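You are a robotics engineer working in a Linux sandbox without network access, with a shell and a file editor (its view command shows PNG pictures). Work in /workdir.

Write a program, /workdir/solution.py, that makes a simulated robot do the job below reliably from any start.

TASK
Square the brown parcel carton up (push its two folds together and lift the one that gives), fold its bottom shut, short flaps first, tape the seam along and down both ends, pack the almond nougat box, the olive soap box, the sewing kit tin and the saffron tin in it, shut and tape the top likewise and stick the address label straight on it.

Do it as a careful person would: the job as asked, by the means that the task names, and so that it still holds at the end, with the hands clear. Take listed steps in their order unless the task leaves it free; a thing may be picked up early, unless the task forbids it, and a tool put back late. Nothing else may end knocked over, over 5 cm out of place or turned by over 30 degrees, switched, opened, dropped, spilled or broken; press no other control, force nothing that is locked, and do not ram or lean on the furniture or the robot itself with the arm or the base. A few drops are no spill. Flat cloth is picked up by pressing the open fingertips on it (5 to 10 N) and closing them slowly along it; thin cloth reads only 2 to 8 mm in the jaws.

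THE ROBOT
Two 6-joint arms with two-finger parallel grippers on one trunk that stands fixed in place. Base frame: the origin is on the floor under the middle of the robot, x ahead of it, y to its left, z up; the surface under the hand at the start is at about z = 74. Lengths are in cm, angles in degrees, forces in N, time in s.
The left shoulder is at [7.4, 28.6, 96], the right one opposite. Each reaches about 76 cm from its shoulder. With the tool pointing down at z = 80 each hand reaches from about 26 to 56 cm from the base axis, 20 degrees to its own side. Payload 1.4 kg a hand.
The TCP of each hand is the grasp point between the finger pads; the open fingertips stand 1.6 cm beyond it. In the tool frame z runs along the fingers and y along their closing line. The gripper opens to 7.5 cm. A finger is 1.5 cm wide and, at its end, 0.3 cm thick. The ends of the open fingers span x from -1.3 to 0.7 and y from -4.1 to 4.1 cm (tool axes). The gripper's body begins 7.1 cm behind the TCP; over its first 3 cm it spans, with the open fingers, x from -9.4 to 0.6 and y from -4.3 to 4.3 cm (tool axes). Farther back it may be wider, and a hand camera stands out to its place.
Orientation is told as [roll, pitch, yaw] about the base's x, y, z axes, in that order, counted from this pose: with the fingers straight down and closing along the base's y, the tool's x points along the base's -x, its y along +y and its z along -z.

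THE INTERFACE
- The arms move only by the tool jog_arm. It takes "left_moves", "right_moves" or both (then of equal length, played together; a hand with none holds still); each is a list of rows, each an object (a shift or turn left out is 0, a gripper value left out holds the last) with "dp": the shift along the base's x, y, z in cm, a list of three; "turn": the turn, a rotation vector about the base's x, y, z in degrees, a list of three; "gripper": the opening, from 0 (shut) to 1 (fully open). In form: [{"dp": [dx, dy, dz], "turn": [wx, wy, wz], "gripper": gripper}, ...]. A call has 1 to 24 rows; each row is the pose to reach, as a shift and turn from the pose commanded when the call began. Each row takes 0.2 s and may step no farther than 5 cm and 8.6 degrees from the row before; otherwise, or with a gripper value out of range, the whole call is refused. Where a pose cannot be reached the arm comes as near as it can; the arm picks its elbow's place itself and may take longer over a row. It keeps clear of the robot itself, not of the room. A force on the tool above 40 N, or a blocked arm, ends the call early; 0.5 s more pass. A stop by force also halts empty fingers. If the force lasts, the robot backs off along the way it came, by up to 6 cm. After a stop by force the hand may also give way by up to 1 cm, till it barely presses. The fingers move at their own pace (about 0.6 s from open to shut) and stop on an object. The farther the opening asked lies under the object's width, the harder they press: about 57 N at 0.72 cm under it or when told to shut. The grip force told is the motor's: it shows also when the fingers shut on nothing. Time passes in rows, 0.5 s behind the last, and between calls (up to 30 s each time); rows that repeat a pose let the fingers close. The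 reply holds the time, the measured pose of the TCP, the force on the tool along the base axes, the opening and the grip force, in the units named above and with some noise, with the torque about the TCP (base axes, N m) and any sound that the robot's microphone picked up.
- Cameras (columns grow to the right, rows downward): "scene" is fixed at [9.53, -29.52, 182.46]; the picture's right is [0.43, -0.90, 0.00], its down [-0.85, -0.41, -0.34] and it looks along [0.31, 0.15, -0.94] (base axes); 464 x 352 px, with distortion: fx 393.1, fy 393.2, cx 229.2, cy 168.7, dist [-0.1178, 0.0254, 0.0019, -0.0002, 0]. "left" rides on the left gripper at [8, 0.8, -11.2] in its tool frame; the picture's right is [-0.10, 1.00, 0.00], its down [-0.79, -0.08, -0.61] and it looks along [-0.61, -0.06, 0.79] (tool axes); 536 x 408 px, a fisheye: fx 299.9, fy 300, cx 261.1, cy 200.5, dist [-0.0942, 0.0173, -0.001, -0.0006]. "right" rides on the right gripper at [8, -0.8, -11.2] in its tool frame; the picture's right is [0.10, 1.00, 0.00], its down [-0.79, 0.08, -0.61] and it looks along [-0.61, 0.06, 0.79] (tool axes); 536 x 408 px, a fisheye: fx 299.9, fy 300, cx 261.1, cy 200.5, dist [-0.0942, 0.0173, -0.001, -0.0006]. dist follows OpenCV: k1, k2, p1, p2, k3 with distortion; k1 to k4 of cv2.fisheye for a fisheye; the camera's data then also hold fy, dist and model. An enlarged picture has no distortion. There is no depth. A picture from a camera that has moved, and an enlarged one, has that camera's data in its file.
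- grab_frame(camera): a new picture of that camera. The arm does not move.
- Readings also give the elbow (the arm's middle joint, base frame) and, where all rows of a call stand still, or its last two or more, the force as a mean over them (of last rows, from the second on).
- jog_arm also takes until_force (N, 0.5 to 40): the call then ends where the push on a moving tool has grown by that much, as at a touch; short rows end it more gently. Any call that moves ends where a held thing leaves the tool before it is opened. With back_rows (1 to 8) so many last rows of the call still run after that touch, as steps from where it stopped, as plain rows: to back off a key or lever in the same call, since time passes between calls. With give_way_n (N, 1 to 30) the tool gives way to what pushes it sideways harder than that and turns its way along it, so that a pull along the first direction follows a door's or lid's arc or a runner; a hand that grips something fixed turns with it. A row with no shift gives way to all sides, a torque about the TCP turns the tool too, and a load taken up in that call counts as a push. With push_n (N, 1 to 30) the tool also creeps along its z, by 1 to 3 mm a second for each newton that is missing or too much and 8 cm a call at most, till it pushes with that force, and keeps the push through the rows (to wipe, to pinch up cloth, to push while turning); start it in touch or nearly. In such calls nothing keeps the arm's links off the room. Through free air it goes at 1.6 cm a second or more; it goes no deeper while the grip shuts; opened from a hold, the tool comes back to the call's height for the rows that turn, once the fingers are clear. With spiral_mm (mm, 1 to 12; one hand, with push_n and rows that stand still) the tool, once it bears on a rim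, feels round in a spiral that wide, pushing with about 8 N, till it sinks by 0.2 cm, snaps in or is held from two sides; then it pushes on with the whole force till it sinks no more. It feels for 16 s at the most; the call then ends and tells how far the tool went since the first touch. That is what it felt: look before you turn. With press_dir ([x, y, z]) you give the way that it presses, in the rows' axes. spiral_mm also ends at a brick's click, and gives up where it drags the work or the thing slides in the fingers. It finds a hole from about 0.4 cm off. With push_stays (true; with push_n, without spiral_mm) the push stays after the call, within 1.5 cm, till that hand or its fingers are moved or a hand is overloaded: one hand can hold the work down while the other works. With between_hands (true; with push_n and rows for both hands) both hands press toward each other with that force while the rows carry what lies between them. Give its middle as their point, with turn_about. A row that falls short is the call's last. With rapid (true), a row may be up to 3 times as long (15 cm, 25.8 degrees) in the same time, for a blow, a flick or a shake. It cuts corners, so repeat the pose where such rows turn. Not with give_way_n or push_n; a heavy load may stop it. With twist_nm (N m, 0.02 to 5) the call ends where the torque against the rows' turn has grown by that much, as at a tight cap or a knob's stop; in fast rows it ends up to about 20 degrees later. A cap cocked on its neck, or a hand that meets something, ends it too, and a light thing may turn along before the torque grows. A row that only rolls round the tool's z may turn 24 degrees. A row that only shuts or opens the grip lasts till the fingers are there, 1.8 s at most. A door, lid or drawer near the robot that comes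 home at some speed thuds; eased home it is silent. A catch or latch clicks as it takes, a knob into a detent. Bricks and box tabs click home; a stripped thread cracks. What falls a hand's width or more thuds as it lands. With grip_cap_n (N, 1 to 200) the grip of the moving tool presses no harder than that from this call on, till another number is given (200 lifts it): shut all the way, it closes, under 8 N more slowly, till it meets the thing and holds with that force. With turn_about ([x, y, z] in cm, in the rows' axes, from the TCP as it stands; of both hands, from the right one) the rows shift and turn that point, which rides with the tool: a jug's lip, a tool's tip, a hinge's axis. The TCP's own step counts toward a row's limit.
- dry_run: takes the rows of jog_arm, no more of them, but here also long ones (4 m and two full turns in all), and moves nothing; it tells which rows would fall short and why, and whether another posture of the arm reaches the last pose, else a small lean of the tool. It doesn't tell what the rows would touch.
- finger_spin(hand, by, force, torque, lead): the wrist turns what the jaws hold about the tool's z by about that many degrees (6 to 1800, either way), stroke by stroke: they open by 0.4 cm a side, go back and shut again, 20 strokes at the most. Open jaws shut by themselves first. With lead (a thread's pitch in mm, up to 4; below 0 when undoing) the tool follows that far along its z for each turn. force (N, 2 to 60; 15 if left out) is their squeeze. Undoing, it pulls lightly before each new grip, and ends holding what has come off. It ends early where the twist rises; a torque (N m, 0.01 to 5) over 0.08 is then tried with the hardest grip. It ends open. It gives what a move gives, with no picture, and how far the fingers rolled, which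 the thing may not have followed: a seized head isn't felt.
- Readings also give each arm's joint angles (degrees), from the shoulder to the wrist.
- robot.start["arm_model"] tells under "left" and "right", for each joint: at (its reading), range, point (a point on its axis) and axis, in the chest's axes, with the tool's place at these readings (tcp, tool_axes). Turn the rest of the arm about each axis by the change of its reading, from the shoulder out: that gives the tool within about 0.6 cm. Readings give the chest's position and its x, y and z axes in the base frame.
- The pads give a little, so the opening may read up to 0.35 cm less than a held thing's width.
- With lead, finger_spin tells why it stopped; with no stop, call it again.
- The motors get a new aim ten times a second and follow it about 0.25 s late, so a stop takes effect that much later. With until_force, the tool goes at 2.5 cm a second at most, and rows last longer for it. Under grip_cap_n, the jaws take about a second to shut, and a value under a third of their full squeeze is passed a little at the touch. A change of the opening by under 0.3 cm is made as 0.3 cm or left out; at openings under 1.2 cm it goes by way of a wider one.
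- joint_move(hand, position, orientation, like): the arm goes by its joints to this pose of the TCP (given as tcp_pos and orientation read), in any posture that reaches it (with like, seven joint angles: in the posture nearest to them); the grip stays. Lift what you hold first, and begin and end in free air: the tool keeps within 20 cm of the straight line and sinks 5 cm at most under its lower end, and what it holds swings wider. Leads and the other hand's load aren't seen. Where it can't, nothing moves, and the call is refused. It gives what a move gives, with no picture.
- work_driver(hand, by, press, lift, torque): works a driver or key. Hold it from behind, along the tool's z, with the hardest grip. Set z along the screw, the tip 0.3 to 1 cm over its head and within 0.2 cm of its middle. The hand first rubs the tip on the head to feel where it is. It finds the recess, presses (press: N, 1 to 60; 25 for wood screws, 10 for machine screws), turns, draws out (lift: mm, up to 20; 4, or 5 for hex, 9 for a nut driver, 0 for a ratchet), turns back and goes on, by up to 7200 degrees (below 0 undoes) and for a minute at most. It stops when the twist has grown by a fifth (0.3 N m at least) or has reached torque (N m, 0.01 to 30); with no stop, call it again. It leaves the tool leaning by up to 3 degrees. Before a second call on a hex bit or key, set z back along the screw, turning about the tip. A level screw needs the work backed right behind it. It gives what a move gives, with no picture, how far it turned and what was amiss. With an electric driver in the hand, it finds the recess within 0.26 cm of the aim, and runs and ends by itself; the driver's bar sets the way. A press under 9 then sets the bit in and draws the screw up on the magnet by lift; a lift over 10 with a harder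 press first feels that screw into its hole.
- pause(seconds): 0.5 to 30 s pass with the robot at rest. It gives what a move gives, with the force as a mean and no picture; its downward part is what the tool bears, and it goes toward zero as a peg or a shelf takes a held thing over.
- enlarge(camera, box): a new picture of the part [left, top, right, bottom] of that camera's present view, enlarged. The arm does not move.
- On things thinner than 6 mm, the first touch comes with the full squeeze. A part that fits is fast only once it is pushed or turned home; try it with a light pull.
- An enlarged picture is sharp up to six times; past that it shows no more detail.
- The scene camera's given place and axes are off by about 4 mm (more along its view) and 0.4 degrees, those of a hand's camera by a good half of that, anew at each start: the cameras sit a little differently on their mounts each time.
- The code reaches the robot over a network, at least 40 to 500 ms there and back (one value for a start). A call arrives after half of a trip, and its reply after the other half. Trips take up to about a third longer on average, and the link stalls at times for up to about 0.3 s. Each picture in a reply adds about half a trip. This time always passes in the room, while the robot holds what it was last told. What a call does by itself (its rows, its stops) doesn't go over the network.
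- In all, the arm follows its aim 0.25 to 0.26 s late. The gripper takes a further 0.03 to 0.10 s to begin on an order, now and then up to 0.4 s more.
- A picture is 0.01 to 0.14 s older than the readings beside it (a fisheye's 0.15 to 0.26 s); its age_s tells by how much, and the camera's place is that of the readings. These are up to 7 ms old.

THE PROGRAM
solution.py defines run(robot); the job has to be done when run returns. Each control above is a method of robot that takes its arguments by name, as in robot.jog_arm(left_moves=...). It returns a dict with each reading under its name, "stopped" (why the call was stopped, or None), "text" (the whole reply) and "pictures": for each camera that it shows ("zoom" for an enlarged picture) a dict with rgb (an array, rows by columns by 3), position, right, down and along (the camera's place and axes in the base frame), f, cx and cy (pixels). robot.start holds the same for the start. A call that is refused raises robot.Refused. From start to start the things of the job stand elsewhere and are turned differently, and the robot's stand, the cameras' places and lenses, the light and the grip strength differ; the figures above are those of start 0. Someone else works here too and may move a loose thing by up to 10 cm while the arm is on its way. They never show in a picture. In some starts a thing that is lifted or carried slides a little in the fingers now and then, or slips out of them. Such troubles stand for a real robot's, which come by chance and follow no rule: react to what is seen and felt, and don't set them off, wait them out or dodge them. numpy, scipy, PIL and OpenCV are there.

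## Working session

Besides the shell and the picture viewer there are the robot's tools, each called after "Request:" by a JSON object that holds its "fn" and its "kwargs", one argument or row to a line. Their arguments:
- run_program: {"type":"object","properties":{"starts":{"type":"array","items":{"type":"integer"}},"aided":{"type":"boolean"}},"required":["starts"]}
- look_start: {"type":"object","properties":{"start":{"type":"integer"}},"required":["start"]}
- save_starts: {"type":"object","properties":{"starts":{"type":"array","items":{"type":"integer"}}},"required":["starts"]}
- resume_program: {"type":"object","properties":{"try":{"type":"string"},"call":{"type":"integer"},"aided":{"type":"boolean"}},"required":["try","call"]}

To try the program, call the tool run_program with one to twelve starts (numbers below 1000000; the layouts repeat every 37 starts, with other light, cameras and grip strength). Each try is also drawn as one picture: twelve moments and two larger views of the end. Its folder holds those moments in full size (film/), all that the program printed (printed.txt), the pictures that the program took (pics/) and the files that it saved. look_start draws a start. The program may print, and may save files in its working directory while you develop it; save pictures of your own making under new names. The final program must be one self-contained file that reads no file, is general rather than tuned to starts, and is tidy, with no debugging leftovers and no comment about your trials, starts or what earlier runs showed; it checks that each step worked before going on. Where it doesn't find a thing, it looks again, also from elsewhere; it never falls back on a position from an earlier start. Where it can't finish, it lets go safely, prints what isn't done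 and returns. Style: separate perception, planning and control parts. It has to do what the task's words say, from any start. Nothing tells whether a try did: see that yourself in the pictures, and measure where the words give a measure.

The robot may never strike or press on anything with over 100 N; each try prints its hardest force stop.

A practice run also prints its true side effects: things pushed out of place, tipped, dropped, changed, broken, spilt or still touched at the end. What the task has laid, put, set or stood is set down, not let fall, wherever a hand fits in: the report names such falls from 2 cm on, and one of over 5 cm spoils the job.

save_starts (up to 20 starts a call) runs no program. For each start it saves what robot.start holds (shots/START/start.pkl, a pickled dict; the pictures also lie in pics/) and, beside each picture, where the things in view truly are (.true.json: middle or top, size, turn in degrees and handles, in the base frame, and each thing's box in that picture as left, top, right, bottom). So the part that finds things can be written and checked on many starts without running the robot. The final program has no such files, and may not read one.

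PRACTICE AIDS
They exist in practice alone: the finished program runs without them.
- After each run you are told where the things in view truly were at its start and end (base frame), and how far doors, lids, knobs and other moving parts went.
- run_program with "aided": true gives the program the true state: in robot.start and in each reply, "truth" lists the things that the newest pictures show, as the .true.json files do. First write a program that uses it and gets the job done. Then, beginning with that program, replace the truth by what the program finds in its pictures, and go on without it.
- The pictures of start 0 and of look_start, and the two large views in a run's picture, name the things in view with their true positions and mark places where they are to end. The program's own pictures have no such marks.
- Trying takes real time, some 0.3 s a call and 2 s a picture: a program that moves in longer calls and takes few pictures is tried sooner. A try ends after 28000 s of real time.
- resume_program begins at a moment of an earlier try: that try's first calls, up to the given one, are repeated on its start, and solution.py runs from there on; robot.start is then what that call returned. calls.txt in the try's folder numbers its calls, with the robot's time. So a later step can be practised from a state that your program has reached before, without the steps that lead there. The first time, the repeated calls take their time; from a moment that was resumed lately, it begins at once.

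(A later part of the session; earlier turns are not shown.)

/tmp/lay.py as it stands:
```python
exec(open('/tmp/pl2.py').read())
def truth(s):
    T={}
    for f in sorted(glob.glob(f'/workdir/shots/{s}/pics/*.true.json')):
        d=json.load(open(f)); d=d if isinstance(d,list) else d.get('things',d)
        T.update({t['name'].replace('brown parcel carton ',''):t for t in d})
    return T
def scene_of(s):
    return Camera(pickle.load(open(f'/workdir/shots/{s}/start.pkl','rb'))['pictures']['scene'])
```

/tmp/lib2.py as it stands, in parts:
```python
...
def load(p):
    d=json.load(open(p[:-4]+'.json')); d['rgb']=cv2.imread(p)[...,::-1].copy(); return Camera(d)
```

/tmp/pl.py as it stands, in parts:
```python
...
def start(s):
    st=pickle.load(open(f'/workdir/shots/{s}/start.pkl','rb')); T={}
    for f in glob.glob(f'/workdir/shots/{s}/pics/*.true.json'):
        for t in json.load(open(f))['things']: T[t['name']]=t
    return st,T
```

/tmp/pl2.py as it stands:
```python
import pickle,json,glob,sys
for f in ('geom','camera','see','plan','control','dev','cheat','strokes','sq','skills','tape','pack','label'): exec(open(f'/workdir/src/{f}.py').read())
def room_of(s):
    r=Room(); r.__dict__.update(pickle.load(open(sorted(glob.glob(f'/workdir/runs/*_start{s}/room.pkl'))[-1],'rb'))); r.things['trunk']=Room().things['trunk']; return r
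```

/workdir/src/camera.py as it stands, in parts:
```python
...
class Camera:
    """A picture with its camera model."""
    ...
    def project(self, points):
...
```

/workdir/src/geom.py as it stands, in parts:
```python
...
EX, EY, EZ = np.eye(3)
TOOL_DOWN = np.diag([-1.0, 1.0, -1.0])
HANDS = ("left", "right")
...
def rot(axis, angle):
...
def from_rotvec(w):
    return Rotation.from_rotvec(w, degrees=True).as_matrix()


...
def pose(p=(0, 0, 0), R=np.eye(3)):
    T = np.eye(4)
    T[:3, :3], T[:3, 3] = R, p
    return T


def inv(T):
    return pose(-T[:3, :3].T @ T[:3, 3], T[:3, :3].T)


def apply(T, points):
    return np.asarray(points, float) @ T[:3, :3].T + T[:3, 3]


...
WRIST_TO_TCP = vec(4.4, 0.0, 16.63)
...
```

```bash
cd /workdir && cat > /tmp/t12.py <<'EOF'
exec(open('/tmp/lay.py').read())
for s in range(37):
    st=pickle.load(open(f'/workdir/shots/{s}/start.pkl','rb'))
    for hand in HANDS:
        cam=Camera(st['pictures'][hand]); T0=cam.T.copy()
        d=json.load(open(glob.glob(f'/workdir/shots/{s}/pics/*{hand}.true.json')[0])); d=d if isinstance(d,list) else d.get('things',d)
        obs=[]
        for t in d:
            bx=t.get('box') or t.get('box_px')
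            if bx and 'size' in t and 'centre' in t and len(t['size'])==3 and not t.get('tilt') and min(bx[:2])>3 and bx[2]<532 and bx[3]<404 and 'carton' not in t['name']:
                obs.append((apply(pose(t['centre'],rot(EZ,t['yaw'])),np.array(list(itertools.product((-.5,.5),repeat=3)))*t['size']),np.array(bx,float)))
        if len(obs)<3: continue
        R=Rotation.from_euler("xyz",st[hand+"_orientation"],degrees=True).as_matrix(); A=pose(st[hand+'_tcp_pos'],R@TOOL_DOWN); W=A@pose(-WRIST_TO_TCP)
        def res(p):
            cam.T=W@pose(p[3:],from_rotvec(p[:3]))@inv(W)@T0
            return np.r_[np.concatenate([np.r_[uv.min(0),uv.max(0)]-b for uv,b in ((cam.project(c),b) for c,b in obs)]),p[3:]*3]
        f=optimize.least_squares(res,np.zeros(6),loss='cauchy'); print(s,hand[0],len(obs),np.round(f.x,1),round(np.median(np.abs(f.fun)),1))
EOF
python3 /tmp/t12.py | sed 's/  */ /g' | paste - -; python3 - <<'EOF'
import cv2,numpy as np,glob
ims=[cv2.resize(cv2.imread(glob.glob(f'/workdir/shots/{s}/pics/*scene.png')[0]),(580,440)) for s in (9,20,33,22,2,13)]
cv2.imwrite('/workdir/v/m.png',np.vstack([np.hstack(ims[:3]),np.hstack(ims[3:])]))
EOF
```

```text
0 l 4 [ 1.7 -0.3 2.6 0.1 0. -0.1] 0.3	0 r 5 [ 2.6 -2.2 3.1 0.9 -0. -0.2] 0.6
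1 l 5 [-0.3 -2.3 -1. 0. -0.1 0.2] 0.9	1 r 4 [ 0.1 -1.4 1. 0.2 -0.1 -0.2] 0.5
2 l 5 [ 1.4 -0.9 4.1 -0.1 -0. -2.3] 1.1	2 r 5 [-0.3 2.1 1.3 -0.1 -0.1 0.2] 2.0
3 l 7 [ 2.7 -4.1 -2.2 1.7 -0.2 -0.1] 0.6	3 r 7 [-0.8 -0.4 1.3 -0. -0. -0.9] 0.8
4 l 3 [-4.6 -0.5 2.3 -0.1 -0.1 0.7] 0.3	4 r 3 [ 0.2 -0.5 -2.2 0. -0. -0. ] 2.0
5 l 5 [ 0.7 1.7 -2.8 0. 1.1 -0.3] 0.9	5 r 7 [-1.8 -1.5 -0.9 0.2 -0.3 -0.2] 2.9
6 l 3 [-0.2 0.7 0.6 -0.1 -0. 0. ] 1.5	6 r 7 [ 0.7 -1.3 -0.2 0.5 -0. -0.5] 0.5
7 l 3 [ 4.4 1. 2.1 -0.1 -0. 0.1] 0.3	7 r 9 [-0.1 1.3 -0.3 -0.1 0.1 0.1] 0.5
8 l 3 [-0.6 -1.7 2.5 0.1 -0.1 -0.1] 0.6	8 r 6 [ 0.9 -1.3 -1. 0. 0. 0.6] 0.8
9 l 3 [-0.1 1.3 1.3 0. -0. -1.2] 0.6	9 r 4 [-0.1 3.1 0.9 -0.2 -0.1 0.3] 0.9
10 l 3 [ 4.7 4. -3.9 -0.1 -0.1 -2.8] 0.8	10 r 4 [ 0.5 -0.4 0.3 -0. -0.1 0.2] 0.7
11 l 3 [ 1. 2.7 2.3 -0. 0.1 -0.1] 0.6	11 r 9 [-1.8 -0.2 2.7 -0.5 -0.1 0.1] 0.6
12 l 3 [-1.4 -0.4 -2.2 -0. 0. -0.1] 0.6	12 r 4 [ 0.5 -0.7 2.5 0. -0.1 0.4] 1.1
13 l 3 [-0.1 0.2 -2.2 0. 2. 0. ] 0.3	13 r 5 [-0.3 0.2 0. 0.1 -0.1 0.8] 0.6
14 l 3 [-2.4 1.1 -4.5 -0.1 0. 0.4] 0.4	14 r 3 [-0.5 1. 1.3 -0.1 -0.1 -0. ] 0.9
15 l 3 [ 0.6 3.1 -4.7 0. 0. -3. ] 0.6	15 r 4 [ 0.2 0.9 0.6 -0.1 -0.1 1.3] 1.3
16 l 4 [-0.8 -0.4 -1.1 0.1 0.1 -0.1] 2.3	17 l 5 [-2.9 1.7 1.7 -1.2 -0. 0.1] 1.6
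17 r 6 [-3.2 2.9 3.4 -1.3 -0. 0.6] 0.6	18 r 3 [ 2.3 2. -1.8 -0. 0.2 0.2] 0.4
19 l 5 [ 1.6 0.2 0.3 -0.2 0.1 -0. ] 0.7	19 r 4 [ 0.6 -0.9 1.4 0.3 -0. 0. ] 0.8
20 l 4 [-2.8 0. 1.9 0. 0. -0.3] 0.6	20 r 6 [-3. 0.1 1.1 0.1 0.1 0.1] 0.7
21 l 5 [-2.1 0.3 -0.6 -0.1 -0.1 -0.2] 0.6	21 r 6 [-1.1 0. 0.6 0. 0.2 -0.2] 0.5
22 l 3 [-4.2 -0.1 0.4 -1. -0.1 -1.1] 0.2	22 r 4 [ 0.6 1.4 -5.3 -0. 0.2 -0. ] 0.7
23 l 3 [-1.5 -0.3 -3.5 0. 0. 0. ] 1.6	23 r 8 [ 0.6 0.6 -1. 0.1 0.1 -0.5] 0.6
24 l 6 [-0.2 2.2 2.1 -0.1 0. 0.7] 1.2	24 r 6 [-1.8 -1.6 2.5 0. -0.9 -0.2] 2.2
25 l 5 [ 1. -1.9 -0.4 0. -0.3 -0. ] 0.8	25 r 5 [ 0.6 -4.1 -1.1 1.8 -0.1 0. ] 0.7
26 l 3 [ 0.7 -0.3 -0.2 -0.1 0. -0.5] 0.6	26 r 8 [ 2.6 -3.6 1.3 1.6 -0. -0.1] 1.0
27 l 3 [ 0.2 3.8 -4.6 -0.1 0. -2.5] 0.3	27 r 8 [-1.7 1.1 -0.7 -1.1 0.2 -0.1] 0.9
28 l 6 [-0.1 -1.9 -0.1 0.1 0. -0.3] 0.4	28 r 7 [-2. 0.8 0.9 -0.1 0.1 -0. ] 0.3
29 l 3 [-0.9 -0.6 -1.1 -0. 0. -0.1] 0.6	29 r 7 [-1.9 0.6 -0.1 -1. -0. 0.5] 0.4
30 l 5 [-0.9 2.1 2.5 -0.5 -0.1 0.3] 0.6	30 r 5 [-1.8 1. 3.6 -0. -0.6 -0.7] 0.8
31 l 6 [ 1. -0.5 -1.4 0.1 0.2 -0.4] 0.7	31 r 6 [ 5.1 -1.7 2.4 0.2 -0.1 -1.4] 0.8
32 l 4 [-0.6 -1.1 -0.9 -0.1 0.1 0.7] 0.3	32 r 6 [-0. -0. 1.6 0.1 0. 0.4] 3.1
33 l 3 [ 3.8 -2.9 -0. -0. -0.1 0.1] 0.5	33 r 3 [ 0.4 -2.7 -1.1 0.2 0. 0.1] 0.6
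34 l 3 [-1.3 -1.2 2.6 -0. -0.1 0.1] 0.4	34 r 5 [-1.3 0.1 0.5 0.1 -0. 0. ] 2.7
35 l 6 [ 0.1 -0.2 3.7 0.1 0. -0.2] 0.5	35 r 7 [ 0.6 -0.7 0.5 -0. 0.1 0.1] 0.7
36 l 4 [ 0.6 2.2 -5.2 0.1 0.2 -0.2] 0.5	36 r 5 [ 0.1 2.1 -0.7 -0. 0. 0.5] 1.3
```

View /workdir/v/m.png

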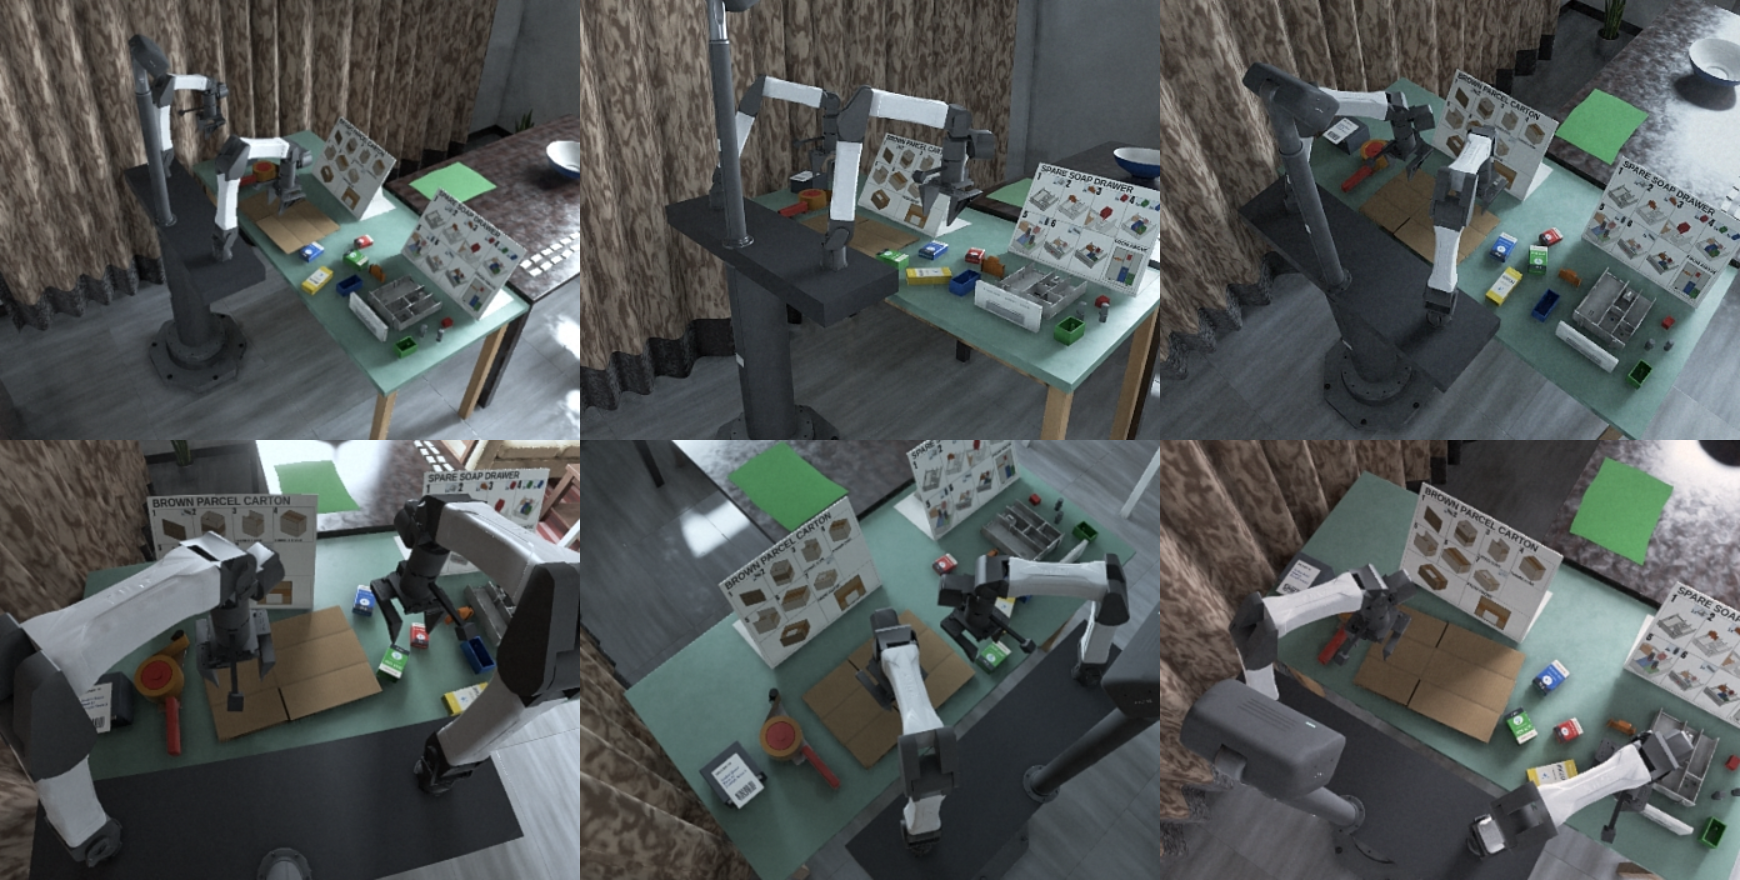

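```bash
cd /workdir; ls; wc -l src/*.py; cat mk.sh
```

```text
__pycache__
mk.sh
mont.py
pics
res.py
runs
shots
solution.py
src
start0
v
   56 src/camera.py
   92 src/cheat.py
  150 src/control.py
   65 src/dev.py
  203 src/dev0.py
   19 src/e_flap.py
   25 src/e_gun.py
   13 src/e_roll.py
   28 src/e_sq.py
   35 src/e_square.py
   15 src/e_tip.py
   22 src/e_up.py
  198 src/geom.py
  113 src/label.py
   61 src/pack.py
  246 src/plan.py
   45 src/see.py
  148 src/skills.py
  116 src/sq.py
  125 src/strokes.py
  174 src/tape.py
 1949 total
#!/bin/bash
# experiment build: library + dev + extra files + stdin
cd /workdir; cat src/geom.py src/camera.py src/see.py src/plan.py src/control.py src/dev.py src/cheat.py src/strokes.py src/sq.py src/skills.py src/tape.py src/pack.py src/label.py "$@" - > solution.py
python3 -m py_compile solution.py
```

```bash
cd /workdir; cat src/geom.py src/camera.py src/see.py
```

```text
import itertools
import math

import cv2
import numpy as np
from scipy import ndimage, optimize
from scipy.sparse.csgraph import dijkstra
from scipy.spatial.distance import cdist
from scipy.spatial.transform import Rotation

# ======================================================================================
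# Geometry: poses are 4x4 matrices in the base frame, lengths in cm, angles in degrees
# ======================================================================================

TABLE = 74.0
EX, EY, EZ = np.eye(3)
TOOL_DOWN = np.diag([-1.0, 1.0, -1.0])
HANDS = ("left", "right")


def vec(*v):
    return np.array(v, float)


def unit(v):
    v = np.asarray(v, float)
    return v / math.sqrt(v @ v)


def sind(a):
    return np.sin(np.radians(a))


def cosd(a):
    return np.cos(np.radians(a))


def wrap(a, period=360.0):
    return (a + period / 2) % period - period / 2


def rot(axis, angle):
    x, y, z = unit(axis)
    c, s = math.cos(math.radians(angle)), math.sin(math.radians(angle))
    v = 1 - c
    return np.array([[c + x * x * v, x * y * v - z * s, x * z * v + y * s],
                     [y * x * v + z * s, c + y * y * v, y * z * v - x * s],
                     [z * x * v - y * s, z * y * v + x * s, c + z * z * v]])


def from_rotvec(w):
    return Rotation.from_rotvec(w, degrees=True).as_matrix()


def rotvec(R):
    return Rotation.from_matrix(R).as_rotvec(degrees=True)


def pose(p=(0, 0, 0), R=np.eye(3)):
    T = np.eye(4)
    T[:3, :3], T[:3, 3] = R, p
    return T


def inv(T):
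    return pose(-T[:3, :3].T @ T[:3, 3], T[:3, :3].T)


def apply(T, points):
    return np.asarray(points, float) @ T[:3, :3].T + T[:3, 3]


def shifted(T, d):
    return pose(T[:3, 3] + np.asarray(d, float), T[:3, :3])


def turn_about(point, axis, angle):
    R = rot(axis, angle)
    return pose(np.asarray(point, float) - R @ np.asarray(point, float), R)


def blend(A, B, s):
    w = rotvec(B[:3, :3] @ A[:3, :3].T)
    return pose(A[:3, 3] + s * (B[:3, 3] - A[:3, 3]), from_rotvec(s * w) @ A[:3, :3])


def apart(A, B):
    """Distance and angle between two poses."""
    return np.linalg.norm(A[:3, 3] - B[:3, 3]), np.linalg.norm(rotvec(B[:3, :3] @ A[:3, :3].T))


def tool_axes(z, y):
    """Tool orientation with the fingers along z, closing as nearly along y as they can."""
    z = unit(z)
    y = unit(np.asarray(y, float) - z * (z @ np.asarray(y, float)))
    return np.column_stack([np.cross(y, z), y, z])


def down(yaw=0.0, lean=0.0, side=0.0):
    """Fingers down at this yaw; lean swings them away from the camera's side, side to the left."""
    return rot(EZ, yaw) @ rot(EX, side) @ rot(EY, -lean) @ TOOL_DOWN


def yaw_of(v):
    return math.degrees(math.atan2(v[1], v[0]))


def heading(yaw):
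    return vec(cosd(yaw), sind(yaw), 0.0)


# ======================================================================================
# Arm kinematics. Joints: base yaw, shoulder, elbow, wrist pitch, wrist yaw, roll
# ======================================================================================

ARM_FOOT = {"left": vec(6, 30, 96), "right": vec(6, -30, 96)}
MIRROR = {"left": -1.0, "right": 1.0}
JOINT_LOW = vec(-148, -88, 2, -88, 2, -118)
JOINT_HIGH = vec(173, 118, 175, 88, 178, 118)
SHOULDER_OUT, UPPER_ARM, FOREARM, WRIST_LINK = 2.0, 26.4, (24.5, 6.0), 7.4
WRIST_TO_TCP = vec(4.4, 0.0, 16.63)
FLANGE_AXES = np.array([[0.0, 0, 1], [0, 1, 0], [-1, 0, 0]])


def arm_frames(hand, q):
    """Frames at the foot, shoulder, elbow, wrist pitch joint, wrist centre and TCP."""
    m = MIRROR[hand]
    foot = pose(ARM_FOOT[hand], rot(EZ, m * q[0]))
    shoulder = foot @ pose((SHOULDER_OUT, 0, 0), rot(EY, q[1]))
    elbow = shoulder @ pose((0, 0, UPPER_ARM), rot(EY, q[2] - 90))
    pitch = elbow @ pose((FOREARM[0], 0, FOREARM[1]), rot(EY, q[3]))
    wrist = pitch @ pose((WRIST_LINK, 0, 0), rot(EZ, -m * (q[4] - 90)))
    tcp = wrist @ pose(R=rot(EX, m * q[5]) @ FLANGE_AXES) @ pose(WRIST_TO_TCP)
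    return foot, shoulder, elbow, pitch, wrist, tcp


def joints_for(hand, T):
    """Elbow-up joint angles for a TCP pose and their least distance to a limit (below 0: out of reach)."""
    m = MIRROR[hand]
    w = T[:3, 3] - T[:3, :3] @ WRIST_TO_TCP - ARM_FOOT[hand]
    a = math.atan2(w[1], w[0])
    c, s = math.cos(a), math.sin(a)
    R = np.array([[c, s, 0], [-s, c, 0], [0, 0, 1]]) @ T[:3, :3]
    z = R[:, 2]
    swing = math.asin(max(-1.0, min(1.0, z[1])))
    phi = math.atan2(-z[2], z[0])
    if phi < -math.pi / 2:
        phi += 2 * math.pi
    up = vec(math.sin(phi), 0, math.cos(phi))
    roll = math.atan2(R[:, 1] @ up, -R[:, 0] @ up)
    r = math.hypot(w[0], w[1]) - SHOULDER_OUT - WRIST_LINK * math.cos(phi)
    h = w[2] + WRIST_LINK * math.sin(phi)
    fore, d = math.hypot(*FOREARM), math.hypot(r, h)
    spare = UPPER_ARM + fore - d
    bend = math.acos(max(-1.0, min(1.0, (d * d - UPPER_ARM ** 2 - fore ** 2) / (2 * UPPER_ARM * fore))))
    q2 = math.atan2(r, h) - math.atan2(fore * math.sin(bend), UPPER_ARM + fore * math.cos(bend))
    q3 = bend + math.atan2(FOREARM[1], FOREARM[0])
    q = np.degrees([m * a, q2, q3, phi - q2 - q3 + math.pi / 2, math.pi / 2 - m * swing, m * roll])
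    return q, min(np.min(q - JOINT_LOW), np.min(JOINT_HIGH - q), spare * 6.0)


def reach(hand, T):
    return joints_for(hand, T)[1]


JOINT_STIFFNESS = vec(80, 80, 80, 10, 10, 10)


def jacobian(hand, q):
    """Maps joint turns (rad) to the TCP's shift (m) and turn (rad)."""
    m = MIRROR[hand]
    foot, shoulder, elbow, pitch, wrist, tcp = arm_frames(hand, q)
    joints = [(foot, m * EZ), (shoulder, EY), (elbow, EY), (pitch, EY), (wrist, -m * EZ), (wrist, m * EX)]
    J = np.zeros((6, 6))
    for i, (T, a) in enumerate(joints):
        J[3:, i] = T[:3, :3] @ a
        J[:3, i] = np.cross(J[3:, i], tcp[:3, 3] - T[:3, 3]) / 100
    return J


def exerting(hand, T, loads):
    """The pose to command so that the soft arm stands at T while it exerts these (force, point) loads."""
    if not loads:
        return T
    q = joints_for(hand, T)[0]
    wrench = sum(np.concatenate([force, np.cross((point - T[:3, 3]) / 100, force)]) for force, point in loads)
    bent = q + np.degrees(jacobian(hand, q).T @ wrench / JOINT_STIFFNESS)
    return arm_frames(hand, bent)[-1] @ inv(arm_frames(hand, q)[-1]) @ T


def pressing(hand, T, force, point=None):
    return exerting(hand, T, [(np.asarray(force, float), T[:3, 3] if point is None else np.asarray(point, float))])


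def joint_path(hand, A, B, count=12):
    """Poses from A to B along which every joint turns steadily."""
    qa, qb = joints_for(hand, A)[0], joints_for(hand, B)[0]
    return [arm_frames(hand, qa + (qb - qa) * k / count)[-1] for k in range(1, count)] + [B]


# ======================================================================================
# Perception
# ======================================================================================

class Camera:
    """A picture with its camera model."""

    def __init__(self, data):
        self.rgb = np.asarray(data["rgb"], np.uint8) if "rgb" in data else None
        self.T = pose(data["position"], Rotation.from_matrix(
            np.column_stack([data["right"], data["down"], data["along"]])).as_matrix())
        self.f = vec(data["f"], data.get("fy", data["f"]))
        self.c = vec(data["cx"], data["cy"])
        self.dist = np.array(data.get("dist", [0.0] * 5), float)
        self.fisheye = data.get("model") == "fisheye"

    def project(self, points):
        p = apply(inv(self.T), points)
        k = self.dist
        if self.fisheye:
            r = np.maximum(np.hypot(p[..., 0], p[..., 1]), 1e-9)
            t = np.minimum(np.arctan2(r, p[..., 2]), 1.6)
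            t2 = t * t
            xy = p[..., :2] * (t * (1 + t2 * (k[0] + t2 * (k[1] + t2 * (k[2] + t2 * k[3])))) / r)[..., None]
        else:
            z = np.maximum(p[..., 2], 1e-3)
            x, y = p[..., 0] / z, p[..., 1] / z
            r2 = np.minimum(x * x + y * y, 1.5)
            s = 1 + r2 * (k[0] + r2 * (k[1] + r2 * k[4]))
            xy = np.stack([x * s + 2 * k[2] * x * y + k[3] * (r2 + 2 * x * x),
                           y * s + k[2] * (r2 + 2 * y * y) + 2 * k[3] * x * y], -1)
        return xy * self.f + self.c

    def rays(self, pixels):
        pixels = np.asarray(pixels, float)
        xy = (pixels - self.c) / self.f
        k = self.dist
        if self.fisheye:
            r = np.maximum(np.linalg.norm(xy, axis=-1), 1e-9)
            t = r.copy()
            for _ in range(12):
                t2 = t * t
                t = np.minimum(r / (1 + t2 * (k[0] + t2 * (k[1] + t2 * (k[2] + t2 * k[3])))), 1.6)
            d = np.concatenate([xy * (np.sin(t) / r)[..., None], np.cos(t)[..., None]], -1)
        else:
            K = np.eye(3)
            xy = cv2.undistortPoints(xy.reshape(-1, 1, 2), K, k).reshape(xy.shape)
            d = np.concatenate([xy, np.ones_like(xy[..., :1])], -1)
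            d /= np.linalg.norm(d, axis=-1, keepdims=True)
        return d @ self.T[:3, :3].T

    def on_plane(self, pixels, z):
        d = self.rays(pixels)
        return self.T[:3, 3] + d * ((z - self.T[2, 3]) / d[..., 2])[..., None]


class Plan:
    """A picture redrawn as a map of the level plane at height z; rows run along x, columns along y."""

    def __init__(self, camera, z, low=(10, -70), high=(90, 70), cell=0.3):
        self.low, self.cell = vec(*low), cell
        self.x, self.y = np.meshgrid(*(np.arange(a, b, cell) for a, b in zip(low, high)), indexing="ij")
        uv = camera.project(np.stack([self.x, self.y, np.full_like(self.x, z)], -1)).astype(np.float32)
        self.rgb = cv2.remap(camera.rgb, uv[..., 0], uv[..., 1], cv2.INTER_LINEAR).astype(np.float32)
        self.seen = ((uv > 0) & (uv < vec(*camera.rgb.shape[1::-1]) - 1)).all(axis=-1)


def tint(rgb):
    """Log ratios of red and of blue to green: the same in light and shade."""
    logs = np.log(np.asarray(rgb, np.float32) + 6)
    return logs[..., ::2] - logs[..., 1:2]


def table_tint(plan):
    """The commonest greenish tint of a map of the table."""
    tints = tint(cv2.blur(plan.rgb, (3, 3)))[plan.seen & (plan.rgb[..., 1] > 35) & (plan.x > 25)]
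    tints = tints[tints.sum(axis=1) < -0.16]
    counts, *edges = np.histogram2d(*tints.T, bins=60, range=[(-0.9, 0.3), (-0.8, 0.4)])
    peak = np.unravel_index(np.argmax(ndimage.gaussian_filter(counts, 1.5)), counts.shape)
    return vec(edges[0][peak[0]], edges[1][peak[1]]) + 0.01


def step_in(profile, width):
    """The index at which a profile rises most."""
    kernel = np.r_[np.ones(width), -np.ones(width)]
    return int(np.argmax(np.convolve(profile, kernel, "valid"))) + width


def find_bounds(camera):
    """The table's near edge (x), its left edge (y), and the foot (x) and left end (y) of the leaflet that stands on it."""
    plan = Plan(camera, TABLE)
    bare = (np.linalg.norm(tint(cv2.blur(plan.rgb, (3, 3))) - table_tint(plan), axis=-1) < 0.11) & plan.seen
    x, y = plan.x[:, 0], plan.y[0]
    near = x[step_in(bare[x < 42][:, y < 42].mean(axis=1), 8)]
    left = y[::-1][step_in(bare[x > near + 2][:, y > 36].mean(axis=0)[::-1], 8)]
    beyond = x > near + 30
    foot = x[::-1][step_in(bare[beyond][:, (y > left - 75) & (y < left - 45)].mean(axis=1)[::-1], 6)]
    end = y[step_in(bare[(x > foot + 0.5) & (x < foot + 3)].mean(axis=0) * (y > left - 55), 10)]
    return near, left, foot, end
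```

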